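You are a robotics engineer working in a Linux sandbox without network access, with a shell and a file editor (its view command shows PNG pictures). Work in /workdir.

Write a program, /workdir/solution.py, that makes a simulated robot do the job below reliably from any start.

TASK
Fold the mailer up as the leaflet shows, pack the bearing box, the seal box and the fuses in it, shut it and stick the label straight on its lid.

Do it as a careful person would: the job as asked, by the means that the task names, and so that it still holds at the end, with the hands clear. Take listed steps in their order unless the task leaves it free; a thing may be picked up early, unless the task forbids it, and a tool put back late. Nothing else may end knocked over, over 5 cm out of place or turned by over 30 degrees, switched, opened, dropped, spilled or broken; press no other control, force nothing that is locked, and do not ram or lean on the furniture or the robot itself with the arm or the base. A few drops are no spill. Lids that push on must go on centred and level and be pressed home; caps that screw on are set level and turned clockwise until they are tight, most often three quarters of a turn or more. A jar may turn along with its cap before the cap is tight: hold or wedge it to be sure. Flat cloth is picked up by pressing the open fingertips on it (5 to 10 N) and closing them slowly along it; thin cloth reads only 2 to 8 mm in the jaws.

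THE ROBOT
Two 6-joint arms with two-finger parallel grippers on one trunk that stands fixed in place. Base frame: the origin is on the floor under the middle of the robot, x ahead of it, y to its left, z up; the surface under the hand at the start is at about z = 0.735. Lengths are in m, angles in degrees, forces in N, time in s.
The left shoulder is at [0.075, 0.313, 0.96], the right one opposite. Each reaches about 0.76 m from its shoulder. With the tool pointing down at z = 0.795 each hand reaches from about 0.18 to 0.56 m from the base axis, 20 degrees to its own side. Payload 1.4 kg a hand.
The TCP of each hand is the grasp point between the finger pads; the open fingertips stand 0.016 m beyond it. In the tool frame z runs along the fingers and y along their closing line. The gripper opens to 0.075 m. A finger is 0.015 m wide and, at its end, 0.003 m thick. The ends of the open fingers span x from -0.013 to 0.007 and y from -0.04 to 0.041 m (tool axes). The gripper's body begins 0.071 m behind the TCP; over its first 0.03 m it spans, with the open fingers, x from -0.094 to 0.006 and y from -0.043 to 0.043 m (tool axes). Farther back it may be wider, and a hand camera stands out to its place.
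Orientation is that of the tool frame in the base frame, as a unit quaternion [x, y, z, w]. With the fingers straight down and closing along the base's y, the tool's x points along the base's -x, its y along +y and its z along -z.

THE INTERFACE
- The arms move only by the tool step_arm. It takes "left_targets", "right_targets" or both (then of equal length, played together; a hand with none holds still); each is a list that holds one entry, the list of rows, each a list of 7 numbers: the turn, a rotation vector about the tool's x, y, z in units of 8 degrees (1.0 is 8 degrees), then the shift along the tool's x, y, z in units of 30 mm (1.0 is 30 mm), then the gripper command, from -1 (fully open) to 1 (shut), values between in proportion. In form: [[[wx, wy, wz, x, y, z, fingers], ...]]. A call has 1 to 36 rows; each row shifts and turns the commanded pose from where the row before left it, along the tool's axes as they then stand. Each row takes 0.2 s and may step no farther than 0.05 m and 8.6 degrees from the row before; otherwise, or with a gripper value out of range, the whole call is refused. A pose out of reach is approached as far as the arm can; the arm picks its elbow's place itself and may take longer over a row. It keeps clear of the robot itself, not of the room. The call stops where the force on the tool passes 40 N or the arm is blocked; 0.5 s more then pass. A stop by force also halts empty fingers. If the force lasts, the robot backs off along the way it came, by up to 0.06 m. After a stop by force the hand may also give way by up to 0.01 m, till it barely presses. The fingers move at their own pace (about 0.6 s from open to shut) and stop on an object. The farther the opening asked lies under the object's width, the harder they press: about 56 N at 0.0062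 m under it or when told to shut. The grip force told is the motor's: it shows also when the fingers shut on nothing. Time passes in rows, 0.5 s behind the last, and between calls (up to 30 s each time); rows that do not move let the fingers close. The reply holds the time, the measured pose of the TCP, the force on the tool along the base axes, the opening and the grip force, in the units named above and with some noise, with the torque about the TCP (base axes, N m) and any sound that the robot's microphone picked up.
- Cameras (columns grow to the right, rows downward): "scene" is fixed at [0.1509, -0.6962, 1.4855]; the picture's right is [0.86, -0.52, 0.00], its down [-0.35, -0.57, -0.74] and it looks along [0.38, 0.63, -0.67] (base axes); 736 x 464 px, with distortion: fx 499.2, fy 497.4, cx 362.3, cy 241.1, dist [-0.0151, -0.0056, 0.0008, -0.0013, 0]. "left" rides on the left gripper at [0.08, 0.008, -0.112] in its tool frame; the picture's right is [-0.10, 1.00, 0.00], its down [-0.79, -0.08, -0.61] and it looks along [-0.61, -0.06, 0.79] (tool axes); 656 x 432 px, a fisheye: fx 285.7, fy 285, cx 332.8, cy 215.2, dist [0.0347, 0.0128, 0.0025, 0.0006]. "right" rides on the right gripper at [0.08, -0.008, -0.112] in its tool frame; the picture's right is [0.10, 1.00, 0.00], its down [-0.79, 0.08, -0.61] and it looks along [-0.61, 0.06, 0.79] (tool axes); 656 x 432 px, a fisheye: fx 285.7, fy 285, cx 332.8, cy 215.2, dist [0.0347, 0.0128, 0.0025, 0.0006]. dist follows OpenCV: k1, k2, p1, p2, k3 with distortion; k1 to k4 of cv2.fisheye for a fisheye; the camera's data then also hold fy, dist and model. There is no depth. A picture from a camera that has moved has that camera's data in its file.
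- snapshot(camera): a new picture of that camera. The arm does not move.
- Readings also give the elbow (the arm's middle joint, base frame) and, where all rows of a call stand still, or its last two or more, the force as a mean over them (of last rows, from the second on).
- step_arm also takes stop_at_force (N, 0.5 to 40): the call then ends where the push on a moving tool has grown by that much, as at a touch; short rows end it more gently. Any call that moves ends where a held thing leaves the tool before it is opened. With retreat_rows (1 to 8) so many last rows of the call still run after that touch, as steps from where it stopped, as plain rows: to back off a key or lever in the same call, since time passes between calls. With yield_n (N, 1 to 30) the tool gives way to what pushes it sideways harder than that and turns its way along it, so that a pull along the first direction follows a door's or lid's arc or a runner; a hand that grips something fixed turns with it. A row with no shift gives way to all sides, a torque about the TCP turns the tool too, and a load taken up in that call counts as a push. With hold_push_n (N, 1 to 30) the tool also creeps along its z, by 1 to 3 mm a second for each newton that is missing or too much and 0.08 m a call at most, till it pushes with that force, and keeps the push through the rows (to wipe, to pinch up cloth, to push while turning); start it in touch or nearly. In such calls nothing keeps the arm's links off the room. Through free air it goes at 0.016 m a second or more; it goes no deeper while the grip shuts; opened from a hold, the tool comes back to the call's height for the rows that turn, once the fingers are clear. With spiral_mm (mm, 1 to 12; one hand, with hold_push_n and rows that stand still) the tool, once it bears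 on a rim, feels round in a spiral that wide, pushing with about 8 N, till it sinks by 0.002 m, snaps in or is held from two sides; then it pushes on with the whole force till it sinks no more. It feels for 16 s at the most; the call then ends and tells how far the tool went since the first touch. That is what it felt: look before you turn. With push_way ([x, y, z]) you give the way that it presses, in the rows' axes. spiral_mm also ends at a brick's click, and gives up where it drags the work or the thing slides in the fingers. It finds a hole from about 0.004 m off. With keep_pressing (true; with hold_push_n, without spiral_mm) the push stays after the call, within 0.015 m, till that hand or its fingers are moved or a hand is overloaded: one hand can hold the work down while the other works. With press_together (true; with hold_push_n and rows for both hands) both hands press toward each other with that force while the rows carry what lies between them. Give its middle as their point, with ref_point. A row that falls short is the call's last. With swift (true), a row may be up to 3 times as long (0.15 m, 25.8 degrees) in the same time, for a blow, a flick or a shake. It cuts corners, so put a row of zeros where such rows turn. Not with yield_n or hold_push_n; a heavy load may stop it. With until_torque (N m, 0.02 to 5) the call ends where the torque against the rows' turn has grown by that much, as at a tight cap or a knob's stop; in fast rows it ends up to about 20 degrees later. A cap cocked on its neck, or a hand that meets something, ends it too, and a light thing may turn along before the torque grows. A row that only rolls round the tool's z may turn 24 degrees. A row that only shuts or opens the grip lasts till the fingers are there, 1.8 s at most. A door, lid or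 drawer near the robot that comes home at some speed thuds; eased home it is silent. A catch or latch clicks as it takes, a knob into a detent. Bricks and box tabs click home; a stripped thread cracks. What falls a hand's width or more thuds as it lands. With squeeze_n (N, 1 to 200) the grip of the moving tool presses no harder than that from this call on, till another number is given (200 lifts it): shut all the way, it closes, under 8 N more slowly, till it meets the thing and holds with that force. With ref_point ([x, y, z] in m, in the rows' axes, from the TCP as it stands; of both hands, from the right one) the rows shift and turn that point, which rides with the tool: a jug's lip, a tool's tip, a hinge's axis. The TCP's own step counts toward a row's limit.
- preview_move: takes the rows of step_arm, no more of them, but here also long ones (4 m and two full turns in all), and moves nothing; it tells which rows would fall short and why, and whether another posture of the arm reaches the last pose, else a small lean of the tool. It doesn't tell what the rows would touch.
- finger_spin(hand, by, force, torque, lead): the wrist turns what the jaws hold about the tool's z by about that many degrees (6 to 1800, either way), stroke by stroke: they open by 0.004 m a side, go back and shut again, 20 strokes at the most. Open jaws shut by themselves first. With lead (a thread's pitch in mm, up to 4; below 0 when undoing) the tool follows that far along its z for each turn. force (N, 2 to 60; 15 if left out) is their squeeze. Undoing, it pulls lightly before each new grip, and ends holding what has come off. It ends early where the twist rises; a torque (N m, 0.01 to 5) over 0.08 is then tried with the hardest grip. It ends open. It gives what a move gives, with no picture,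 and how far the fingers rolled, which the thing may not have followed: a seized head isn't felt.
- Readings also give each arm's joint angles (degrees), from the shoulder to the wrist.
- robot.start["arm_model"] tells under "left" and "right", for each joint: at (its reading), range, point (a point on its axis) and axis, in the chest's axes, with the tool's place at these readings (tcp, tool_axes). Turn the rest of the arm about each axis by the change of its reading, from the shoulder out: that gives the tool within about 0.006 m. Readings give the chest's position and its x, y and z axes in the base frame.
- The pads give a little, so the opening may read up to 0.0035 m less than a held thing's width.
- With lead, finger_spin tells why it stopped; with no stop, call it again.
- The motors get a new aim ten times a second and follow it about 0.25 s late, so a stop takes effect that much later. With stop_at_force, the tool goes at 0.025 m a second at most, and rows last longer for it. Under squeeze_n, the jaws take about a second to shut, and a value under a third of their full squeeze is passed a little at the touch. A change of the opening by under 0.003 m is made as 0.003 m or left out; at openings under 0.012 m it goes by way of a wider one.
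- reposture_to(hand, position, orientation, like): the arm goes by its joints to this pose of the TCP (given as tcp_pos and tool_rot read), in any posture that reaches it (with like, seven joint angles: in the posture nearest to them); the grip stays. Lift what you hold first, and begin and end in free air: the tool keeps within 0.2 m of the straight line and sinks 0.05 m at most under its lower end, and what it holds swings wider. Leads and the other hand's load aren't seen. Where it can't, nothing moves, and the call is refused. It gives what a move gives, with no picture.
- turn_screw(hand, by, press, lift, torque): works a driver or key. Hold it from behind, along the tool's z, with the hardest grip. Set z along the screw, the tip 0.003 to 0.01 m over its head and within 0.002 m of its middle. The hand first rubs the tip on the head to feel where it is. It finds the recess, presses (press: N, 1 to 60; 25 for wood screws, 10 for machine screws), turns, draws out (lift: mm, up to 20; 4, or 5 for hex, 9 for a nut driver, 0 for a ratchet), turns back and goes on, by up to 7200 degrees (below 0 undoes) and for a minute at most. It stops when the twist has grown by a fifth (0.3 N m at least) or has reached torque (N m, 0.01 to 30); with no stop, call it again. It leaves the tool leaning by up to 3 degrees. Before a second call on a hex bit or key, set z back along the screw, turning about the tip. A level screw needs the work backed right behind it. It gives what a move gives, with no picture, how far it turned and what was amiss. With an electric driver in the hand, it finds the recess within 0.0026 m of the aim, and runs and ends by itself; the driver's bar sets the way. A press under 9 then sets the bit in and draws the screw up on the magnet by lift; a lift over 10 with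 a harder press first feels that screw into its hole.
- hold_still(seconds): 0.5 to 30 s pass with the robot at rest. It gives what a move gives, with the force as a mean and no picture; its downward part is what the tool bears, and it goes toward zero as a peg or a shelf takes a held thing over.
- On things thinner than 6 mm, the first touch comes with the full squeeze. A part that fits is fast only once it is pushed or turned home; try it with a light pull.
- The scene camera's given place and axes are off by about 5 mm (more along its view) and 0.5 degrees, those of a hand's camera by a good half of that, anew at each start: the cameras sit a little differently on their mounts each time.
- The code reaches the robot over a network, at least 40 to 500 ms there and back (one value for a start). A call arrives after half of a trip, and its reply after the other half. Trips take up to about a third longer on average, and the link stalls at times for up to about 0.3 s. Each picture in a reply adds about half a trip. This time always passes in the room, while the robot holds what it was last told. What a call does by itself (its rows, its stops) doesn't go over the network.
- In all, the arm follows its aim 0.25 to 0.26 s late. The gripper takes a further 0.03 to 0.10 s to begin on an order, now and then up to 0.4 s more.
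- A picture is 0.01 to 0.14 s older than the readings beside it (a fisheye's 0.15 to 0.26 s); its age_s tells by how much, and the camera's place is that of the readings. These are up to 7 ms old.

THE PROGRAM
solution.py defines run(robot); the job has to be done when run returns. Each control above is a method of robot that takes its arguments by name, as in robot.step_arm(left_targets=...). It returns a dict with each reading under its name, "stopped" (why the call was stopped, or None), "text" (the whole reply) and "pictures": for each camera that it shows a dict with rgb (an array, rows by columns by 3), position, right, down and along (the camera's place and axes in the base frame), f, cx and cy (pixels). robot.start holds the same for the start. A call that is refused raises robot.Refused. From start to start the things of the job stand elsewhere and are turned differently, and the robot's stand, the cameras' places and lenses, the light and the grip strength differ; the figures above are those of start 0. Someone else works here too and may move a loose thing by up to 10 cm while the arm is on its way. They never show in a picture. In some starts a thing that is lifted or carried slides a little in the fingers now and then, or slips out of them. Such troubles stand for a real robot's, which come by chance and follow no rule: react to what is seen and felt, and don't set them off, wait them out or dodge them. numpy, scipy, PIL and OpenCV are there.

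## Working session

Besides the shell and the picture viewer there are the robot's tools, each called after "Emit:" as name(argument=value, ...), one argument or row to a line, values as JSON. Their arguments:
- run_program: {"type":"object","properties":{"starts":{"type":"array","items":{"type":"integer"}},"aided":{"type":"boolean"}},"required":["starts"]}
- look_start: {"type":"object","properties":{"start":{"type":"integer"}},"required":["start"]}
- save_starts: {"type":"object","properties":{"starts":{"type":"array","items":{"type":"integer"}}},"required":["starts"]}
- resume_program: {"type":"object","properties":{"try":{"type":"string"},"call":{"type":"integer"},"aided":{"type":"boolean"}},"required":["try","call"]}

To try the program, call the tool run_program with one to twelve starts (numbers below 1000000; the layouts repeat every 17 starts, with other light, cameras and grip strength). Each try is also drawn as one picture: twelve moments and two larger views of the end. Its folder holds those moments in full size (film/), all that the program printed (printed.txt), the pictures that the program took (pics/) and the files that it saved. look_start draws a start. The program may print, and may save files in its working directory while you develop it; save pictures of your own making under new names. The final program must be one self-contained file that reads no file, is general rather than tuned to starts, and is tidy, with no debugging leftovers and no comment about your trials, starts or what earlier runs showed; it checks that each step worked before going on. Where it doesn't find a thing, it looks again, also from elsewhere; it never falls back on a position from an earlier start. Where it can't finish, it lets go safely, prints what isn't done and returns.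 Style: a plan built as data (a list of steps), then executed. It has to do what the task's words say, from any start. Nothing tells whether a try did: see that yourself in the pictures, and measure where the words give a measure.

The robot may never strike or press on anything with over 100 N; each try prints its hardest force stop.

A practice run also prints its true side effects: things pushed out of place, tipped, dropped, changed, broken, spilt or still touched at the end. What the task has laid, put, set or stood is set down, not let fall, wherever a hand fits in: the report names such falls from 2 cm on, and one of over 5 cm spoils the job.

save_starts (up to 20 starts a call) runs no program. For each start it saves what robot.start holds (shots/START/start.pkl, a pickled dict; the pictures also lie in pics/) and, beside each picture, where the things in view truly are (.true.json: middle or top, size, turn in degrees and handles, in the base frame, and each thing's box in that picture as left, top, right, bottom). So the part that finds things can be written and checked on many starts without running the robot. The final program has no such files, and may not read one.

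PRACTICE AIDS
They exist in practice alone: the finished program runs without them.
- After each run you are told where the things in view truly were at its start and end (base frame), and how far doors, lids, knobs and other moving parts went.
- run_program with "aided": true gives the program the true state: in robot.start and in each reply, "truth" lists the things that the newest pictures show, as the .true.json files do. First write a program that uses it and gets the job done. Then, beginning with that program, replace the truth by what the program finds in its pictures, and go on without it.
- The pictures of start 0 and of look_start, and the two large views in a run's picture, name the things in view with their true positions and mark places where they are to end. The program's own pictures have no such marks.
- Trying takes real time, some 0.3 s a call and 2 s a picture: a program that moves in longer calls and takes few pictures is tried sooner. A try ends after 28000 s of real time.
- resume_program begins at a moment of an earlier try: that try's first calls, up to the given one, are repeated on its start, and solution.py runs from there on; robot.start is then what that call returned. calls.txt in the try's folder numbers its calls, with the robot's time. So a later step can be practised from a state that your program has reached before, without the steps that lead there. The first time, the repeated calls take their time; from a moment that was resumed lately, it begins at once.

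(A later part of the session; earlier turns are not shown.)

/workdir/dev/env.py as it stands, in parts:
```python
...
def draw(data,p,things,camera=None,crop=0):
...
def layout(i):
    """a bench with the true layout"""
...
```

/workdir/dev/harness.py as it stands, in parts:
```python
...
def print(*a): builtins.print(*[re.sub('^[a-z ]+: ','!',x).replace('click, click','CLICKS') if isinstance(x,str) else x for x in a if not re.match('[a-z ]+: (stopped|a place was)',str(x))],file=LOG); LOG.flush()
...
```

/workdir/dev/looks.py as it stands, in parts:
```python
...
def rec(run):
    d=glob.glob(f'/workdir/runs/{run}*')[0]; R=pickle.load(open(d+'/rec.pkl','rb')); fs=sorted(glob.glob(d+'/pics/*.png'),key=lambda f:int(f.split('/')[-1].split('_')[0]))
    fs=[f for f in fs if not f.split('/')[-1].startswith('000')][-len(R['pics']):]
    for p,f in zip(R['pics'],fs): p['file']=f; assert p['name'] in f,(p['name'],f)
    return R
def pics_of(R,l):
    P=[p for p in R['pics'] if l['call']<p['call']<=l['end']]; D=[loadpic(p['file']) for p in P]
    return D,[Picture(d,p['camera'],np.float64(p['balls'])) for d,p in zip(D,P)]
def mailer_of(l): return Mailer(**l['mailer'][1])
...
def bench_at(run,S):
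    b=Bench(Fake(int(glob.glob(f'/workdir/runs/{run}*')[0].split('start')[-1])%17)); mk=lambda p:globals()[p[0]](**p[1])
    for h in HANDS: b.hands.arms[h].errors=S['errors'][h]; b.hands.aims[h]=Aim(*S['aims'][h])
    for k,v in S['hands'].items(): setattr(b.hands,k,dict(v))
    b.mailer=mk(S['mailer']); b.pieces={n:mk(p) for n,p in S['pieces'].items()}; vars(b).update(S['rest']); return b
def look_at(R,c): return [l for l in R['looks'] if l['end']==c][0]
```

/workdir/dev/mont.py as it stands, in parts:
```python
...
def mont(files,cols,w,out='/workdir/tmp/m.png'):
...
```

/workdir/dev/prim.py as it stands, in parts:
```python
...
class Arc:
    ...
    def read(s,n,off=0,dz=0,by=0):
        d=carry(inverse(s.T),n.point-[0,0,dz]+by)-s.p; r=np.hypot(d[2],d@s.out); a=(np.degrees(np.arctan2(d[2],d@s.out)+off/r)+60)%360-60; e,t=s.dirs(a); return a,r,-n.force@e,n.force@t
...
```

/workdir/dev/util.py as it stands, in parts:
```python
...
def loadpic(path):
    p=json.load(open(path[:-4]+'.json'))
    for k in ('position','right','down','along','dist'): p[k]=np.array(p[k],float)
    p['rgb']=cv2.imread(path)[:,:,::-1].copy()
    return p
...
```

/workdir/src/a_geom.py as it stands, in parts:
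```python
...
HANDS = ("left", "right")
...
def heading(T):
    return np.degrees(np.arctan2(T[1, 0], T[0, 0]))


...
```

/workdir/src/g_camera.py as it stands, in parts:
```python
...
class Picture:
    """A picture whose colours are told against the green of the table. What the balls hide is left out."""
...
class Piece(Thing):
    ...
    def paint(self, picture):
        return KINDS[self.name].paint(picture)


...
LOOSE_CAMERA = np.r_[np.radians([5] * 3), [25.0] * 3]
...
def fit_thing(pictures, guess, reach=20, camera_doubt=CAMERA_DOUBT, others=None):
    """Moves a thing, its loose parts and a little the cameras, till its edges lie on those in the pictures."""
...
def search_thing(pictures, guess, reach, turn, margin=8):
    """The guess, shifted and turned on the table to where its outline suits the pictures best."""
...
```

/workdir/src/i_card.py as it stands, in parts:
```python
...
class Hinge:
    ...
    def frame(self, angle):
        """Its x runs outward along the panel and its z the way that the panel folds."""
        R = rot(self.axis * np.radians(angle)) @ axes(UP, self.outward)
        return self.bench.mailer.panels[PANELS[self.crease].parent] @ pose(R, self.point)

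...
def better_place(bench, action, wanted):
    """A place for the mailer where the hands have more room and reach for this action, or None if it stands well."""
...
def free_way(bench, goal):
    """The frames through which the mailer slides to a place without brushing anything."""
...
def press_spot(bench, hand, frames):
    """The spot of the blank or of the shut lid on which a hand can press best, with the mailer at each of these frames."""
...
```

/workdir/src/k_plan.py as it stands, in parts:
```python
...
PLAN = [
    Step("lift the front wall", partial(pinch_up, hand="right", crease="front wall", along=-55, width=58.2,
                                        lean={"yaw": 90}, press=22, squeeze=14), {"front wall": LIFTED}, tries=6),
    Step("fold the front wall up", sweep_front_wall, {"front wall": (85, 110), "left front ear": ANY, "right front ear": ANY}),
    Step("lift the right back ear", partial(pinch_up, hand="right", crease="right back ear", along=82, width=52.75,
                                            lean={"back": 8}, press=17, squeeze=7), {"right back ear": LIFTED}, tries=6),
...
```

```bash
cd /workdir && sed -n 301,610p src/i_card.py
```

```text
    bench.lead(hand, at(0, span + 8, span - 5, press, 8, share=0.7), pace=10)
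    bench.lead(hand, *[at(0, span + 2, span - 11, press, share=0.7)] * 2, pace=10,
               squeeze=squeeze * (1, 1.25, 1.5, 0.85)[bench.attempt % 4])
    bench.lead(hand, *[clamped(angle, np.interp(angle, [25, 60], [1, 0.6])) for angle in [*arc(0, 44), 44, 44]], pace=7)
    bench.lead(hand, clamped(33, 0.6), clamped(22, 0.3), *[at(22, span + 8, span + 8, 0, 3)] * 2, at(13, 70, 70, 0, 6, 45), pace=6)
    bench.expect({crease: 18})
    lift_off(bench, OTHER[hand])


def sweep_front_wall(bench):
    """Puts a pad behind the lifted edge and folds the wall far over, since it springs back."""
    hand, hinge, width = "right", Hinge(bench, "front wall", -45), 58.2

    def at(angle, push, radius=width):
        R = tool(hand, 90, np.interp(angle, [30, 90], [15, 30]), np.interp(angle, [40, 100], [12, 0]))
        pad, depth = np.sign(R[:, 1] @ hinge.outward), np.interp(angle, [20, 50, 115, 150], [8, 17, 17, 9])
        slope = np.degrees(np.arctan2(pad * R[:, 1] @ hinge.outward, -pad * R[2, 1]))
        inward = (push + 1.5) * np.tan(np.radians(max(0, slope - angle - 30))) if push else 0
        aim = hinge.aim(R, angle, radius, CARD / 2, 40, push, inward, pad)
        return aim.moved(tip_drop(R) * UP - depth * hinge.frame(max(angle, slope))[:3, 0])

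    hold_down(bench, "left", [12, 40, CARD], 20, out=25, back=-5)
    rest = bench.mailer.folds["front wall"]
    angle, push = (rest + 3, 5) if rest < 45 else (rest - 12, 1)
    arrive(bench, hand, at(angle, 0, width + 8).moved(25 * UP))
    bench.lead(hand, at(angle, 0, width + 8), at(angle, 0, width + 1))
    for goal in (35, 55, 75, 95, 120, 140):
        if goal >= angle:
            braced(bench, hand, [at(a, push) for a in (angle, *arc(angle, goal, 5))])
            angle, push = goal, np.clip(bench.hands.state(hand).force @ hinge.frame(goal)[:3, 2], 3, 14)
    for push in range(11, 26, 2):
        braced(bench, hand, [at(150, 0).pushing(push * hinge.frame(163)[:3, 2])] * 2, share=0.3)
        if (bench.hands.state(hand).point - at(150, 0).point) @ hinge.frame(150)[:3, 2] > 0:
            break
    bench.hands.wait(5)
    braced(bench, hand, [at(140, 4), at(120, 2), at(100, 0), at(80, 0), at(75, 0).moved(40 * UP)], 8)
    bench.expect({"front wall": 89, "left front ear": -20, "right front ear": -20})
    lift_off(bench, "left")


def push_ear_round(bench, hand, back):
    """Pushes a back ear over with the shut fingers."""
    ear = hand + " back ear"
    hinge, begin, top, rest = Hinge(bench, ear, 83), bench.mailer.folds[ear], 156, 82

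    def at(angle, share, radius=38):
        R = tool(hand, out=np.interp(angle, [30, 130], [35, 15]), back=back)
        aim = hinge.aim(R, angle, radius, CARD, push=1.7 * np.clip(share, 0, 1))
        return aim.moved(max(0, TABLE + CARD + tip_drop(R) - aim.pose[2, 3]) * UP)

    arrive(bench, hand, at(begin - 15, 0, 64).drawn_back(25))
    bench.lead(hand, at(begin - 15, 0, 64), at(begin - 15, 0), *[at(a, (a - begin) / 25) for a in (begin, *arc(begin, top, 11), top)])
    bench.lead(hand, *[at(a, (a - rest) / (top - rest)) for a in arc(top, rest - 22, 14)], at(rest - 22, 0).drawn_back(40), pace=7)
    bench.expect({ear: rest})


def fold_right_back_ear(bench):
    hold_down(bench, "left", [15, 70, CARD], 12, out=25)
    push_ear_round(bench, "right", 0)
    lift_off(bench, "left")


def raise_back_wall(bench, top, lean, moment=0, press=3, ear=90):
    """Raises the back wall by its right ear and holds it. Gives the way by which to lower it again."""
    grip, begin = grip_on("right", "right back ear", [34, 89.85, 30], back=lean + 90 - top), bench.mailer.folds["back wall"]

    def at(angle, share, press=0):
        folds = {"back wall": angle, "right back ear": np.interp(angle, [0.6 * top, top], [90, ear])}
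        aim = grip.on(bench.mailer.folded(folds))
        u, _, z = carry(inverse(bench.mailer.frame), aim.point) - crease_line("back wall")[0]
        return aim.pushing(bench.mailer.frame[:3, :3] @ [-z, 0, u] * share * moment / (u * u + z * z) - press * UP)

    take_hold(bench, grip, folds={"right back ear": 90})
    bench.lead("right", *[at(a, np.clip((a - begin) / 5, 0, 1), 2) for a in arc(begin, top, 3.9)], at(top, 1, press), pace=4)
    bench.expect({"back wall": top, "right back ear": ear})
    return [at(top, 1), at(0.75 * top - 2, 0.5), at(0.5 * top - 2, 0)]


def lower_back_wall(bench, way):
    bench.lead("right", *way)
    bench.expect({"back wall": 0.45 * bench.mailer.folds["back wall"], "right back ear": 84})
    let_go(bench, "right")


def fold_back_wall(bench):
    """The left ear is folded with the wall half up. The base is held down whenever the lid's weight could topple it."""
    if bench.mailer.folds["left back ear"] < 68:
        hold_down(bench, "left", [5, 65, CARD], 16, out=25, back=10)
        way = raise_back_wall(bench, 58, 52, moment=115, press=4)
        lift_off(bench, "left")
        push_ear_round(bench, "left", 30)
        hold_down(bench, "left", [-8, 120, CARD], 10, out=25, back=15)
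        lower_back_wall(bench, way)
    way = raise_back_wall(bench, 88, 54)
    bench.hands.wait(4)
    lower_back_wall(bench, way)
    lift_off(bench, "left")


def front_ear_grip(hand):
    return grip_on(hand, hand + " front ear", [-26.5, 89.85, 31.5])


def fold_front_ear(bench, hand):
    """The wrist cannot turn square to the straight ear, so the ear is bent a little as the jaws close."""
    grip, least, top = front_ear_grip(hand), 32, 157

    def at(angle, wall=89):
        place, turn = (grip.on(bench.mailer.folded({grip.panel: a, "front wall": wall})).pose for a in (angle, max(angle, least)))
        return Aim(pose(turn[:3, :3], place[:3, 3]), 0)

    hold_down(bench, OTHER[hand], [-8, -SIDE[hand] * 120, CARD], 13, out=25, back=15)
    begin, wall = bench.mailer.folds[grip.panel], max(bench.mailer.folds["front wall"], 83)
    arrive(bench, hand, at(begin, wall).opened(50).drawn_back(45))
    close_on_card(bench, hand, at(begin, wall).opened(50), at(max(begin, least)).opened(30))
    bench.lead(hand, *map(at, arc(max(begin, least), top)), pace=7)
    bench.lead(hand, *map(at, arc(top, 88)), pace=7)
    bench.expect({grip.panel: 81, "front wall": 86})
    let_go(bench, hand, 20)
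    lift_off(bench, OTHER[hand])


def crease_side(bench, hand):
    """Tips the mailer onto its side panel, which bends the outer crease and no other."""
    grip = front_ear_grip(hand)
    take_hold(bench, grip, folds={grip.panel: 90, "front wall": 89})
    edge, held = bench.mailer.frame @ shift(0, SIDE[hand] * 93.3, 0), bench.hands.aims[hand].pose

    def tipped(angle):
        turn = shift(0, 0, min(angle / 5, 2)) @ pose(rot_x(-SIDE[hand] * angle))
        return Aim(edge @ turn @ inverse(edge) @ held, 0, -UP * min(angle / 20, 1))

    bench.lead(hand, *map(tipped, arc(0, 42, 4.9)))
    bench.lead(hand, *map(tipped, arc(42, 0, 4.9)))
    bench.expect({hand + " outer wall": 16, grip.panel: 81, "front wall": 85})
    let_go(bench, hand, 20)


def beside_wall(bench, hand, v, z, out, opening=0, outward=0, up=0, pad=-1, wall=90):
    """An aim of the inner pad at a side wall, told as if that wall stood upright."""
    side = SIDE[hand]
    foot = shift(0, side * 93.3, 0)
    frame = bench.mailer.frame @ foot @ pose(rot_x(side * (wall - 90))) @ inverse(foot)
    return aim_in(frame, tool(hand, out=out, back=27), [-18, side * v, z], opening, [-0.25 * up, side * outward, up], side * pad)


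def roll_side(bench, hand):
    """Lifts the side panel and rolls it over the ears. Astride the wall's top, the jaws break its outer crease first."""
    at, folds = partial(beside_wall, bench, hand), bench.mailer.folds
    if folds[hand + " outer wall"] < 30:
        arrive(bench, hand, at(228, 45, 35))
        bench.lead(hand, at(228, 30, 35), at(222, 10, 35))
        braced(bench, hand, [at(204, 10, 35), at(190, 44, 35, 0, -0.5, 1), at(160, 74, 35, 0, -1, 1), at(126, 86, 30, 0, -1.5, 0.5)], 6)
        braced(bench, hand, [at(96, 85, 28, 0, -3), at(88, 84, 28, 0, -5), at(80, 80, 24, 20, -3.5, -3)])
        braced(bench, hand, [at(74, 73, 25, 50, -2, -4), at(74, 72, 40, 44, -1.5, -2)])
    else:
        wall = min(folds[hand + " outer wall"], 80)
        arrive(bench, hand, at(64, 115, 10, 54, wall=wall))
        bench.lead(hand, at(68, 64, 15, 54, 0, -0.5, wall=wall))
        braced(bench, hand, [at(70, 62, 18, 32, -1, -1, wall=wall), at(74, 66, 35, 27, -2, -1, wall=80)])
    braced(bench, hand, [at(80, 67, 45, 22, -3, -2)] * 2)
    braced(bench, hand, [at(78, 60, 35, 26, -4, -15)] * 3)
    bench.hands.wait(2)
    braced(bench, hand, [at(78, 58, 25, 26, -2, -3), at(68, 48, 15, 30, -1, -3)])
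    braced(bench, hand, [at(66, 38, 10, 32, 0, -4), at(67, 28, 8, 31, 0, -4), at(70, 18, 5, 27, 0, -4)])
    bench.expect(side_wall(hand))


def stroke_tabs_home(bench, hand):
    """Squeezes a side wall shut, and slides the lightly shut jaws down it till its tabs click into their slots."""
    def at(z, opening, down):
        return beside_wall(bench, hand, 90, z, 2, opening, down / 12, -down, 0)

    for squeeze in (7.5, 11, 6):
        bench.lead(hand, *[at(18, 0, 3)] * 3, *[at(18, 14, 3)] * 3, squeeze=200)
        if not bench.hands.clicks:
            with suppress(Trouble):
                bench.lead(hand, at(30, 14, 0), *[at(30, 0, 0)] * 7, *[at(16, 0, 22)] * 5, squeeze=squeeze)
            bench.lead(hand, at(14, 0, 3), *[at(18, 14, 0)] * 3)
        if bench.hands.clicks:
            break
        bench.lead(hand, *[at(16, 28, 3)] * 2)
    bench.lead(hand, *[at(22, FULL_OPENING, 0)] * 3, at(22, FULL_OPENING, 0).drawn_back(30).moved(50 * UP), pace=10, squeeze=200)


def press_wall_top(bench, hand):
    """Lays the side of a finger across a side wall, where it bears on the inner wall."""
    aim = bench.aim(tool(hand, out=52, back=22), [-15, SIDE[hand] * 85, 68]).drawn_back(-15)
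    arrive(bench, hand, aim.moved(30 * UP))
    bench.lead(hand, aim, *[aim.pushing(bench.mailer.frame[:3, :3] @ [0, -2 * SIDE[hand], -20])] * 4, aim, aim.moved(30 * UP))


def is_locked(bench, side):
    return side in bench.locked


def lock_side(bench, hand):
    """Rolls a side wall over; if it stands already but its tabs have not clicked, presses it home."""
    bench.hands.clicks = 0
    if bench.mailer.folds[hand + " outer wall"] > 78:
        press_wall_top(bench, hand)
    else:
        if hand == "left":
            raise_back_wall(bench, 91, 56, press=12, ear=78)
        else:
            take_hold(bench, grip_on("left", "base", [5, 90, 34], back=42))
            bear_down(bench, "left", 10)
        roll_side(bench, hand)
        stroke_tabs_home(bench, hand)
        let_go(bench, OTHER[hand])
    if bench.hands.clicks:
        bench.locked.add(hand)


def bend_wing(bench, hand):
    grip, top, rest = grip_on(hand, hand + " lid wing", [56.5, 113, 130], yaw=90, out=45), 105, 56
    take_hold(bench, grip, 50)
    for begin, end in ((bench.mailer.folds[grip.panel], top), (top, rest)):
        bench.lead(hand, *[grip.on(bench.mailer.folded({grip.panel: angle})) for angle in arc(begin, end)], pace=7)
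    bench.expect({grip.panel: rest})
    let_go(bench, hand, 20)


def fold_wing(bench, hand):
    """A wing stays square only once it has been squeezed flat onto the lid."""
    wing, R = hand + " lid wing", tool(hand, 90, 55, -3)
    hinge = Hinge(bench, wing, 178)

    def at(angle, push=0, opening=58, radius=36):
        return hinge.aim(R, angle, radius, CARD, opening, push, pad=-np.sign(R[0, 1]))

    hold_front_wall(bench, OTHER[hand], 12)
    if bench.mailer.folds[wing] < 45:
        bend_wing(bench, hand)
    begin = bench.mailer.folds[wing]
    bench.go(hand, at(begin - 24).drawn_back(25))
    bench.lead(hand, at(begin - 24), *[at(a, 3.4 * min(1, (a - begin) / 40)) for a in np.linspace(begin, 135, 9)])
    bench.lead(hand, at(150, 2, 32), *[at(172, 0, 0)] * 10, squeeze=25)
    bench.lead(hand, at(150, 1, 32), at(125, 1, 50), at(90))
    bench.lead(hand, at(108, 0.6), at(85), pace=2)
    bench.lead(hand, at(70, 0, 66, 44), at(70, 0, 66, 44).drawn_back(30))
    bench.expect({wing: 95})
    let_go(bench, OTHER[hand])


def fold_tuck_flap(bench):
    """The other hand tips the box back meanwhile, which spares the folding hand part of the turn."""
    grip, top, rest, tilt = grip_on("right", "tuck flap", [56.5, 40, 197], yaw=90, out=50), 104, 56, 24
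    hold_front_wall(bench, "left", 4)
    take_hold(bench, grip, 50)
    mailer, held = bench.mailer.folded({"back wall": 90, "lid": 0}), bench.hands.aims["left"].pose

    def play(rows, pace):
        frames = [mailer.frame @ shift(58, 0, 0) @ pose(rot_y(tipped)) @ shift(-58, 0, 0) for _, tipped, _ in rows]
        bench.hands.move(
            pace,
            right=[grip.on(mailer.placed(frame).folded({"tuck flap": angle})).pushing(frame[:3, :3] @ [1.8, 0, -3] * share)
                   for frame, (angle, _, share) in zip(frames, rows)],
            left=[Aim(frame @ inverse(mailer.frame) @ held, 0, -1.8 * share * frame[:3, 0]) for frame, (_, _, share) in zip(frames, rows)])

    play([(a, np.interp(a, [40, top - 10], [0, tilt]), min(a / 10, 1)) for a in arc(mailer.folds["tuck flap"], top)], 5)
    play([(rest + share * (top - rest), share * tilt, share) for share in arc(1, 0, 0.15)], 6)
    bench.expect({"tuck flap": 52})
    let_go(bench, "right")
    let_go(bench, "left")


# Lid and flap angles, lean and opening of the hand, pushes on flap and lid, and where the fingertip bears on the flap.
SHUTTING = ((6, 85, 22, 56, 2.8, 0, 42), (6, 105, 22, 48, 4.4, 0, 38), (14, 112, 22, 37, 5.5, 2, 37),
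            (30, 114, 28, 36, 6, 3.5, 37), (46, 114, 40, 36, 6, 3.8, 35), (58, 114, 48, 36, 6.5, 3.8, 34),
            (66, 112, 48, 36, 6.5, 3.8, 31), (70, 108, 45, 36, 6.5, 4.3, 28), (73, 105, 38, 34, 6, 5, 23))


def tuck_lid_in(bench):
    """With one pad on the lid and the other on the flap, leads the flap in behind the front wall."""
    hand, extra = "right", np.zeros(3)

    def panels(lid, flap):
        mailer = OPEN_BOX.placed(shift(3, 0, 0)).folded({"back wall": 91, "lid": lid, "tuck flap": flap})
        return mailer.panels["lid"], mailer.panels["tuck flap"]

    def at(lid, flap, back, opening, on_flap, on_lid, radius, off=CARD / 2):
        (lid, flap), R = panels(lid, flap), tool(hand, 90, 10, back)
        return bench.aim(R, carry(flap, [224.2 + radius, 25, -off]), opening, on_flap * flap[:3, 2] + on_lid * lid[:3, 2], 1)

    hold_down(bench, "left", [64, 45, 0], 14, out=54)
    ajar = bench.mailer.folds["lid"]
    begin = ajar, bench.mailer.folds["tuck flap"], np.interp(ajar, [14, 58], [22, 48]), 60, 0, 0, 44
    bench.go(hand, at(*begin, off=24))
    bench.lead(hand, at(*begin))
    for row in np.maximum(SHUTTING, [*begin[:3], 0, 0, 0, 0]):
        aim, R = at(*row), (bench.mailer.frame @ panels(*row[:2])[0])[:3, :3]
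        braced(bench, hand, [aim.pushing(aim.force + R @ extra)], share=0.3)
        extra += 0.8 * (R.T @ (bench.hands.state(hand).force - aim.force) - extra) * [0.5, 0, 1]
        bench.expect({"lid": row[0], "tuck flap": row[1]})
    for angle, back, opening, push in ((75, 26, 34, 5), (76, 14, 34, 5), (78, 14, 58, 5), (92, 14, 58, 8)):
        lid = panels(angle, 90)[0]
        bench.lead(hand, bench.aim(tool(hand, 90, 10, back), carry(lid, [202, 25, -CARD / 2]), opening, push * lid[:3, 2], -1), pace=4)
    bench.expect({"lid": 91, "tuck flap": 89})
    lift_off(bench, hand, 70)
    lift_off(bench, "left", 0)


def press_lid(bench):
    R = tool("right", back=8)
    arrive(bench, "right", bench.aim(R, [-38, 0, 120], 50))
    bench.lead("right", bench.aim(R, [-40, 0, 90], 50, -2 * UP), *[bench.aim(R, [-40, 0, 61], 50, -5 * UP)] * 4, pace=4)
    bench.lead("right", bench.aim(R, [-40, 0, 62], 50), bench.aim(R, [-40, 0, 110], 50), pace=8)
    bench.expect({"lid": 91, "tuck flap": 89})
```

```bash
cd /workdir && cat src/j_pack.py; ./lgs 078_start7 19 | head -20
```

```text
# ---------------------------------------------------------------- packing

# Where each item goes with its long side across the box, and how the hand must lean to fit between wall and lid.
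Berth = namedtuple("Berth", "u v back out")
BERTHS = {"bearing box": Berth(4, 37, 42, -9), "seal box": Berth(23, -27, 48, 3), "fuses": Berth(-21, -33, 27, 6)}
Hold = namedtuple("Hold", "hand pose width lean")


def best_hold(bench, item, lean, deviations, turns):
    """The easiest hold on an item at about this lean, or None."""
    obstacles, rated = Obstacles(bench.solids(item.name)), []
    for hand, turn, deviation in product(HANDS, turns, deviations):
        R = tool(hand, back=lean + deviation)
        hold = Hold(hand, pose(rot_z(turn)) @ pose(R, [7 * R[0, 2], 0, 3 + tip_drop(R)]), item.size[turn % 180 == 0], lean + deviation)
        aim = Aim(item.frame @ hold.pose, FULL_OPENING)
        rating = min(bench.ease(hand, aim, obstacles), bench.ease(hand, aim.drawn_back(25).moved(30 * UP), obstacles), 9)
        if rating > 1:
            rated.append((rating - 0.4 * abs(deviation) - 0.5 * (hand == "right"), hold))
    return max(rated, key=lambda pair: pair[0], default=(0, None))[1]


def pick_up(bench, item, hold):
    hand, hands = hold.hand, bench.hands
    bench.go(hand, Aim(item.frame @ hold.pose, FULL_OPENING).drawn_back(25).moved(30 * UP))
    aim = Aim(see_closely(bench, hand, item).frame @ hold.pose, FULL_OPENING)
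    bench.lead(hand, aim.drawn_back(15).moved(18 * UP), aim, aim)
    bench.lead(hand, aim.opened(hold.width - 10), *[aim.opened(0)] * 3, pace=8, squeeze=30)
    if abs(hands.opening(hand) - hold.width) > 6:
        raise Trouble(f"the {item.name} does not sit in the jaws")
    radius = min(item.size) / 2
    corners = np.array(list(product((-1, 1), repeat=3))) * (np.divide(item.size, 2) - 0.6 * radius) + item.size[2] / 2 * UP
    hands.arms[hand].load = np.column_stack([carry(inverse(hold.pose), corners), np.full(8, radius)])
    del bench.pieces[item.name]
    bench.lead(hand, aim.opened(0).moved(15 * UP), aim.opened(0).drawn_back(15).moved(30 * UP))


def set_down(bench, item, hold, R, point, entry):
    """Lowers an item from the entry to a point of its support, with the hand turned as R, and lets go of it there."""
    hand, turn = hold.hand, R @ hold.pose[:3, :3].T
    centre = pose(turn, point + np.abs(turn[2]) @ item.size / 2 * UP)
    aim = Aim(centre @ shift(0, 0, -item.size[2] / 2) @ hold.pose, 0)
    bench.go(hand, aim.moved(entry))
    weight = bench.hands.state(hand).force
    if abs(bench.hands.opening(hand) - hold.width) > 6:
        raise Trouble(f"the {item.name} has slipped out")
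    bench.hands.arms[hand].load = NO_BALLS
    bench.pieces[item.name] = item.placed(pose(rot_z(heading(centre)), point))
    bench.lead(hand, aim.moved(entry).pushing(weight), aim.moved(0.4 * entry * [0.6, 0.6, 1]).pushing(weight), aim.pushing(weight), aim)
    opened = aim.opened(min(hold.width + 7, FULL_OPENING))
    bench.lead(hand, aim.opened(hold.width - 8), pace=60)
    bench.lead(hand, *[opened] * 3, opened.moved(0.4 * entry * [0.6, 0.2, 1]), opened.moved(entry))


def bring_nearer(bench, item):
    """Moves an item that cannot be taken as its berth needs to a free place where it can."""
    hold = best_hold(bench, item, 30, range(-30, 27, 4), (0, 90, 180, 270))
    if not hold:
        raise Trouble(f"no hand can take the {item.name}")
    obstacles, side = Obstacles(bench.solids(item.name, "table")), SIDE[hold.hand]
    places = np.array([(x, side * y, TABLE, 55) for x in range(430, 520, 20) for y in range(140, 460, 20)])
    place = max(places, key=lambda ball: min(obstacles.gaps(ball[None]).min(), 20) - 0.02 * np.hypot(ball[0] - 470, abs(ball[1]) - 280))
    pick_up(bench, item, hold)
    set_down(bench, item, hold, tool(hold.hand, back=min(hold.lean, 44)), place[:3], 40 * UP)


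def berth_in(frame, name):
    """How the hand is turned at an item's berth, the middle of the berth, and the step from there to its entry."""
    u, v, back, out = BERTHS[name]
    return frame[:3, :3] @ rot_x(-out) @ rot_y(-back) @ DOWN, carry(frame, [u, v, CARD]), frame[:3, :3] @ [-11 - 0.4 * u, -0.3 * v, 72]


def reach_berth(bench, name):
    R, point, entry = berth_in(bench.mailer.frame, name)
    bench.lead("left", Aim(pose(R, point + entry + [-10, 0, 25]), 60), Aim(pose(R, point + 10 * UP), 60))


def pack(bench, name):
    item = find_item(bench, name)
    hold = best_hold(bench, item, BERTHS[name].back, (0, -5, 5, -10, 10), (90, 270) if item.size[0] > item.size[1] else (0, 90, 180, 270))
    if not hold:
        return bring_nearer(bench, item)
    pick_up(bench, item, hold)
    bench.glance("scene", OTHER[hold.hand])
    set_down(bench, item, hold, *berth_in(bench.mailer.frame, name))


def is_packed(bench, name):
    u, v, _ = carry(inverse(bench.mailer.frame), find_item(bench, name).frame[:3, 3])
    if abs(u) < 42 and abs(v) < 70:
        del bench.pieces[name]
    return name not in bench.pieces


# ---------------------------------------------------------------- labelling

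LABEL_PLACE = shift(-1, -20, 60)


def label_lean(bench):
    """How the right hand is turned to the label so that it reaches it well."""
    obstacles, frame = Obstacles(ROBOT_SOLIDS), bench.pieces["label"].frame

    def rating(lean):
        aim = aim_in(frame, tool("right", -90, *lean), [-28, 0, 3], 30)
        return (min(9, *(bench.ease("right", a, obstacles) for a in (aim, aim.drawn_back(30), aim.moved(80 * UP))))
                - 0.15 * np.hypot(0.5 * (lean[0] - 15), lean[1] - 50))

    return tool("right", -90, *max(product(range(0, 31, 5), range(38, 58, 2)), key=rating))


def peel_label(bench):
    """Takes the label by its free end and peels it off upward."""
    def at(x, z, opening=0):
        return aim_in(bench.pieces["label"].frame, bench.label_lean, [x, 0, z], opening)

    bench.go("right", at(-28, 3, 30).drawn_back(30))
    bench.pieces["label"] = see_closely(bench, "right", bench.pieces["label"])
    bench.lead("right", at(-28, 3, 30).drawn_back(22), at(-28, 2, 30), pace=4)
    bench.lead("right", *[at(-27, 7)] * 4, at(-21, 23), at(-14, 45), at(-14, 80), pace=3, squeeze=200)


def lay_label(bench):
    """Lays the label on the lid, where the other hand holds it while the jaws come off its glue."""
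    def at(x, z, opening=0):
        return aim_in(bench.mailer.frame @ LABEL_PLACE, bench.label_lean, [x, 0, z], opening)

    bench.go("right", at(-12, 85))
    bench.glance("scene", *HANDS)
    bench.lead("right", at(-12, 70), at(-12, 44), at(-21, 23), at(-26, 10), pace=3)
    hold_down(bench, "left", carry(LABEL_PLACE, [13, 0, 1]), 15, out=45)
    bench.lead("right", *[at(-26, 12, 16)] * 5, at(-75, 12, 16), at(-70, 50, 24), pace=3)
    lift_off(bench, "left")


def stick_label(bench):
    peel_label(bench)
    lay_label(bench)


def smooth_label(bench):
    frame, R, way = bench.mailer.frame @ LABEL_PLACE, tool("right", back=5), []
    for x in (-8, -20, -33, 5, 19, 33):
        spot = aim_in(frame, R, [x, 0, 0], 26)
        way += [spot.moved(20 * UP), spot, *[spot.pushing(-9 * UP)] * 2, spot, spot.moved(20 * UP)]
    arrive(bench, "right", way[0])
    bench.lead("right", *way)


def is_labelled(bench):
    place = bench.mailer.frame @ LABEL_PLACE
    fit = spot_piece(bench.pictures, Piece(place, "label"), 50, 30)
    return fit.share > 0.6 and abs(heading(inverse(place) @ fit.thing.frame)) < 6
9
[613] l19,79,60 d1,2,-1 F1,3,-4 w0.0 r32,-47,59 d2,-4,-1 F2,2,-5 w0.0 M28,16,6 rwt=88 riw=92
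[614] l19,79,59 d2,3,-1 F1,4,-4 w0.0 r32,-46,59 d2,-3,-1 F2,3,-6 w0.0 M29,17,6 rwt=88 riw=92
[615] l19,80,59 d2,4,-1 F0,5,-4 w0.0 r33,-45,59 d2,-2,-1 F2,3,-6 w0.0 M29,17,6 rwt=88 riw=92
[616] l-3,66,85 d-2,6,-5 F0,2,5 w0.0 r-1,-61,89 d0,-1,-1 F0,0,0 w0.0 M4,0,-0 rwt=88 riw=92
insp[621] rwt=88 riw=92
saw[623] l:5,1,0,0
[624] r-58,-265,80 d2,2,3 F-2,-1,2 w29.9 rwt=88 riw=92
>[625] STOP r7 (right): 40 N
[625] r-55,-268,87 d0,0,0 F-1,0,1 w0.3 rwt=88 riw=92
[626] r-87,-272,122 d-1,0,-2 F0,0,1 w16.4 rwt=88 riw=92
insp[631] rwt=88 riw=92
saw[633] FAIL
he label has moved
[634] r-114,-272,133 d0,0,-1 F-1,0,0 w46.3 rwt=88 riw=92
insp[638] rwt=88 riw=92
saw[640] FAIL
he label has moved
[641] r-115,-275,132 d0,-1,1 F3,1,-2 w46.3 rwt=88 riw=92
insp[645] rwt=88 riw=92
```

```bash
cd /workdir && ./tf 078_start7 620 634 LA; sed -n '624,627p' runs/078_start7/calls.txt | cut -c1-300; cat dev/mont.py; python - <<'E'
import sys; sys.argv[1:]=[]
exec(open('/workdir/dev/looks.py').read())
R=rec('078_start7')
print([(p['call'],p['file'].split('/')[-1]) for p in R['pics'] if 618<p['call']<635])
for c,t in R['calls']:
    if c in (0,62,623,625,633): print(c,[(x['name'],x['centre'],x['yaw'],x['tilt'],x.get('size')) for x in t if 'label' in x['name']])
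E
```

```text
[620]422,-311,810,y-8,t0 [625]425,-310,819,y-7,t1 [626]385,-319,833,y-7,t34 [627]388,-289,883,y79,t69 [628]388,-288,883,y80,t69 [632]391,-320,818,y-11,t10 [634]345,-326,827,y-11,t44 
624 1651.0 s step_arm
625 1654.2 s step_arm
626 1658.4 s step_arm
627 1662.5 s step_arm
import sys,cv2,numpy as np,glob
def mont(files,cols,w,out='/workdir/tmp/m.png'):
    ims=[]
    for f in files:
        im=cv2.imread(f) if isinstance(f,str) else f
        im=cv2.resize(im,(w,int(w*0.645)),interpolation=cv2.INTER_AREA if w<im.shape[1] else cv2.INTER_CUBIC)
        im=(255*(im/255.)**0.75).astype(np.uint8)
        if isinstance(f,str): cv2.putText(im,f.split('/')[-1][:-4],(3,14),0,0.5,(0,255,255),1)
        ims.append(im)
    while len(ims)%cols: ims.append(np.zeros_like(ims[0]))
    cv2.imwrite(out,np.vstack([np.hstack(ims[i:i+cols]) for i in range(0,len(ims),cols)]))
if __name__=='__main__':
    mont(sys.argv[3:],int(sys.argv[1]),int(sys.argv[2]))
[(619, '665_scene.png'), (620, '666_left.png'), (621, '667_right.png'), (623, '669_right.png'), (629, '675_scene.png'), (630, '676_left.png'), (631, '677_right.png'), (633, '679_right.png')]
0 [('label', [0.422, -0.311, 0.81], -98.0, 0, [0.06, 0.08, 0.0])]
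62 [('label', [0.422, -0.311, 0.81], -98.0, 0, [0.06, 0.08, 0.0])]
623 [('label', [0.422, -0.311, 0.81], -98.0, 0, [0.06, 0.08, 0.0]), ('label feeder', [0.465, -0.317, 0.772], -98.0, 0, [0.12, 0.118, 0.075])]
625 [('label', [0.425, -0.31, 0.819], -97.0, 1, [0.06, 0.08, 0.0]), ('label feeder', [0.465, -0.316, 0.772], -98.0, 0, [0.12, 0.118, 0.075])]
633 [('label', [0.391, -0.32, 0.818], -101.0, 10, [0.06, 0.08, 0.0]), ('label feeder', [0.465, -0.316, 0.772], -98.0, 0, [0.12, 0.118, 0.075])]
```

```bash
cd /workdir && ls runs/078_start7/pics | grep png | sed -n '/^66[89]\|^67[0-9]/p' | tr '\n' ' '; d=runs/078_start7/pics; python dev/mont.py 3 500 $d/669_right.png $d/675_scene.png $d/679_right.png
```

```text
(no output)
```

View /workdir/tmp/m.png

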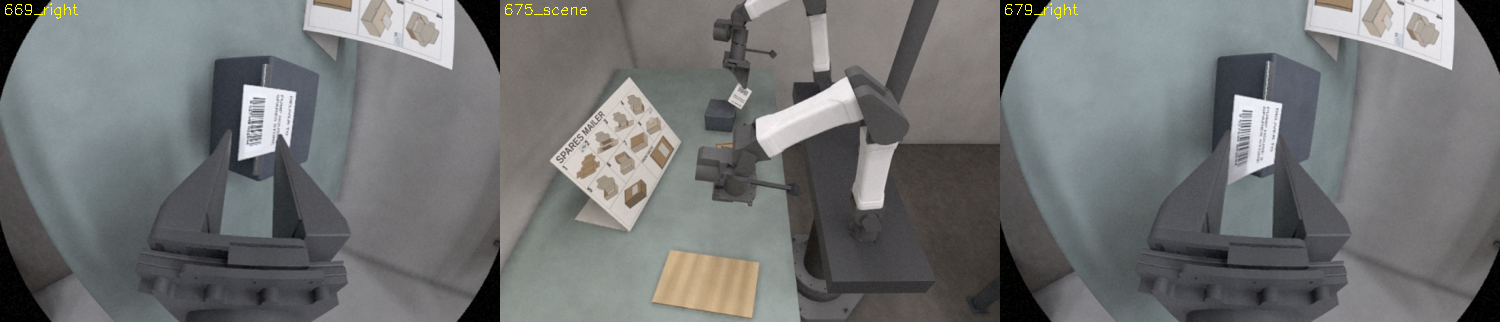

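```bash
cd /workdir && ./lgs 078_start15 14 | head -12; ./lgs 078_start5 0 | head -24; ./lgs 078_start10 1 | grep -v braced | head -30; cat dev/env.py
```

```text
4
[430] l-55,49,39 d2,-2,0 F0,0,-0 w2.7
[431] l-54,50,39 d4,-1,-0 F0,0,-13 w2.7
he mailer has moved
[434] l-56,79,77 d0,1,-2 F0,0,-0 w18.2
insp[439] M-4,-1,0
[442] l-55,50,38 d2,-1,-1 F0,0,-1 w2.7
[443] l-55,49,38 d2,-2,-1 F0,0,-12 w2.7
he mailer has moved
[446] l-56,78,77 d0,0,-2 F0,0,0 w18.2
insp[451] M-4,-1,0
[454] l-55,49,38 d2,-2,-1 F0,1,0 w2.7
[68] l-137,92,4 d-2,1,0 F-2,1,-7 w0.0 r-35,-32,5 d2,-3,1 F-3,3,-7 w0.0 M-39,27,5
[69] l-138,91,4 d-3,0,1 F-2,0,-7 w0.0 r-35,-31,5 d1,-1,1 F-3,3,-6 w0.0 M-40,27,6
[70] l-138,91,4 d-2,1,1 F-1,0,-7 w0.0 r-39,-28,5 d-2,1,2 F-2,3,-5 w0.0 M-40,27,6
[71] l-86,72,32 d-1,2,-2 F0,0,-0 w0.0 r-3,-58,33 d-3,2,-0 F0,0,0 w0.0 M3,-4,-0
he left hand finds no way to its aim
he left hand finds no way to its aim
he left hand finds no way to its aim
he left hand finds no way to its aim
he left hand finds no way to its aim
he left hand finds no way to its aim
STOPPED it did not work in 6 tries
[207] l84,162,4 d4,4,1 F1,1,-9 w0.0 r80,150,4 d0,-8,1 F3,4,-9 w0.0 M64,84,-5
>[208] left OOR(row 1: the arm would meet the other arm; 0.009 m and 2.0 degr
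[208] l85,163,4 d5,5,0 F0,-1,-9 w0.0 r82,153,5 d2,-5,1 F3,6,-8 w0.0 M65,84,-5
>[209] left OOR(row 1: the arm would meet the other arm; 0.015 m and 2.0 degr
[209] l85,164,3 d3,3,-2 F0,0,-4 w0.0 M66,85,-5
[210] r73,141,55 d-1,0,0 F0,0,-0 w16.0 M66,85,-5
[219] l12,41,4 d0,1,1 F0,0,-19 w0.0
[222] r-109,-45,17 d-1,0,-1 F0,0,0 w39.9
[223] r-104,-44,25 d-2,1,2 F4,0,-0 w40.3 l11,42,5 d-1,1,1 F-2,0,-19 w0.0 fw=34
[224] r-99,-44,33 d-11,1,-1 F4,0,-0 w40.3 l12,42,5 d0,1,1 F-1,0,-19 w0.0 fw=44
[225] r-87,-43,43 d-16,2,-0 F5,0,-1 w40.5 l11,43,4 d-1,1,1 F-1,0,-19 w0.0 fw=60
[226] r-49,-43,49 d6,2,4 F4,0,-0 w40.3 l11,43,5 d-1,2,1 F-2,0,-19 w0.0 fw=103
[227] r-34,-43,44 d3,2,2 F3,0,-2 w40.1 l12,42,5 d0,1,1 F-1,0,-19 w0.0 fw=122
[228] r-26,-44,38 d-4,1,3 F3,0,-5 w40.1 l11,42,5 d-1,1,1 F-1,0,-19 w0.0 fw=135
[229] r-22,-44,33 d-8,1,3 F4,0,-13 w40.3 l12,42,5 d0,1,1 F-1,0,-19 w0.0 fw=142
[230] r-22,-44,32 d-7,1,2 F4,0,-14 w40.3 l12,42,5 d-1,1,1 F-1,0,-19 w0.0 fw=144
[231] r-21,-44,30 d-6,1,-0 F5,0,-15 w40.5 l11,43,4 d-1,1,0 F-1,0,-19 w0.0 fw=146
[232] r-20,-44,29 d-5,1,-1 F5,0,-17 w40.5 l12,42,5 d0,1,1 F-1,0,-19 w0.0 fw=148
[233] r-18,-44,26 d-4,1,-4 F6,0,-18 w40.5 l12,42,4 d0,1,1 F-2,0,-20 w0.0 fw=152
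[235] r-73,-45,82 d-1,0,-1 F0,0,-1 w39.9 l14,43,5 d2,2,1 F0,0,-20 w0.0 fw=95
[236] l12,43,43 d0,1,-1 F0,-1,-1 w0.0
[241] @423,-78,15 fw=95 lfe=-41 rfe=-41 
import sys,pickle,glob,json
sys.path.insert(0,'/workdir/dev')
from util import load,loadpic,runpics
for f in sorted(glob.glob('/workdir/src/*.py')): exec(compile(open(f).read(),f,'exec'))
np.set_printoptions(precision=2,suppress=True,linewidth=180)
def truth(r): return {t['name']:t for t in r.get('truth',[])}
def readpose(l,h): return pose(Rotation.from_quat(l[h+'_tool_rot']).as_matrix(),1000*np.array(l[h+'_tcp_pos']))@TIP
from mont import mont
def draw(data,p,things,camera=None,crop=0):
    im=cv2.resize(data['rgb'][:,:,::-1],None,fx=2,fy=2,interpolation=cv2.INTER_CUBIC); camera=p.camera if camera is None else camera
    im[cv2.resize(p.clear,None,fx=2,fy=2)<0.5]//=2; allp=[]
    for t in things:
        e=visible_edges(t,camera[:3,3]); px=p.project(e.points,camera)*2+0.5; allp.append(px)
        for q,o in zip(px,e.outline): cv2.circle(im,tuple(np.int32(q.clip(-999,9999)*16)),20,(0,0,255) if o else (255,80,0),-1,cv2.LINE_AA,4)
    if crop:
        px=np.vstack(allp).clip(0,im.shape[1::-1]); c=(px.min(0)+px.max(0))/2; w=max(np.ptp(px[:,0]),np.ptp(px[:,1])/.645)*crop+20; im=cv2.getRectSubPix(im,(int(w),int(w*.645)),tuple(c))
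    return im
LEAF=[(720,-125,-5),(655,-146,-13),(623,-61,16),(654,13,-4),(708,7,6),(780,7,0),(790,-157,1),(653,29,-18),(646,-99,1),(680,-147,2),(843,-45,-12),(763,-149,2),(694,-107,-12),(685,-88,6),(684,16,9),(655,-176,8),(740,-43,-14)]
class Fake:
    Refused=Exception
    def __init__(s,i): s.start,s.th=load(i)
def layout(i):
    """a bench with the true layout"""
    b=Bench(Fake(i)); th=b.robot.th; c=lambda n:1000*np.array(th[n]['centre'][:2]); P=lambda n,z,a=0:pose(rot_z(th[n]['yaw']+a),[*c(n),z])
    b.mailer=Mailer(P('mailer',TABLE,90)); b.unseen={}; b.table_edge={5:275,6:275,11:275,10:330}.get(i,LEAF[i][0]-500)
    for n in ITEMS: b.pieces[n]=Piece(P(n,TABLE+9),n)
    d=c('fuses')-c('seal box'); b.pieces['board']=Piece(pose(rot_z(np.degrees(np.arctan2(d[1],d[0]))+90),[*c('seal box'),TABLE]),'board')
    b.pieces['label']=Piece(P('label',810,90),'label'); b.pieces['feeder']=Piece(P('label',TABLE,90)@shift(43,0,0),'feeder')
    b.pieces['leaflet']=Leaflet(pose(rot_z(LEAF[i][2]),[*LEAF[i][:2],TABLE]),'leaflet')
    b.label_lean=label_lean(b); return b
```

```bash
cd /workdir && export OMP_NUM_THREADS=1 OPENBLAS_NUM_THREADS=1 && cat > tmp/t12.py <<'E'
import sys; sys.argv[1:]=[]
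exec(open('/workdir/dev/looks.py').read())
import traceback
# start 15 glance
R=rec('078_start15'); l=look_at(R,433); D,P=pics_of(R,l); m=mailer_of(l)
fit=fit_thing(P,replace(m,doubts=np.r_[1,3,3,m.doubts[3:]/2]),8); print('s15',fit.count,fit.expected)
ims=[draw(D[0],P[0],[fit.thing],fit.cameras[0]),np.uint8(np.dstack([m.paint(P[0]).clip(0,1)*255]*3))]
# start 5
R=rec('078_start5'); b=bench_at('078_start5',R['states']['end']); b.unseen={}
print('s5 mailer',b.mailer.frame[:2,3],heading(b.mailer.frame))
g=better_place(b,PLAN[0].action,PLAN[0].place); print(None if g is None else (g[:2,3],heading(g)))
if g is not None:
    for hand in HANDS:
        sp=press_spot(b,hand,[b.mailer.frame,*free_way(b,g)[3::4]]); print(hand,sp)
# start 2
R=rec('078_start2'); Q=R['pics']; print(len(Q)); b=layout(2)
for p in Q[:19]:
    d=loadpic(p['file']); pic=Picture(d,p['camera'],np.float64(p['balls']))
    blank=search_thing([pic],replace(b.mailer,doubts=b.mailer.doubts*1e-4),110,20,margin=14); f=fit_thing([pic],blank,40,LOOSE_CAMERA); print(p['name'][0],'%d/%d'%(f.count,f.expected),end='; ')
    if len(ims)<6 and f.share<0.8 and p['call']%2: ims.append(draw(d,pic,[f.thing],f.cameras[0]))
mont(ims,3,520)
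E
python tmp/t12.py
```

```text
s15 198.0 427.0
s5 mailer [422.6  -69.56] -20.579221394853423
(array([420., -65.]), np.float64(-20.0))
left [-85.   115.     2.79]
right [   0.   -125.      3.07]
57
s 160/253; l 181/203; r 161/166; l 161/181; l 161/169; l 171/227; l 77/239; l 156/179; l 172/224; l 126/131; l 69/189; r 124/170; r 155/208; r 115/117; r 144/176; r 105/129; r 175/184; r 136/158; r 150/181; 
```

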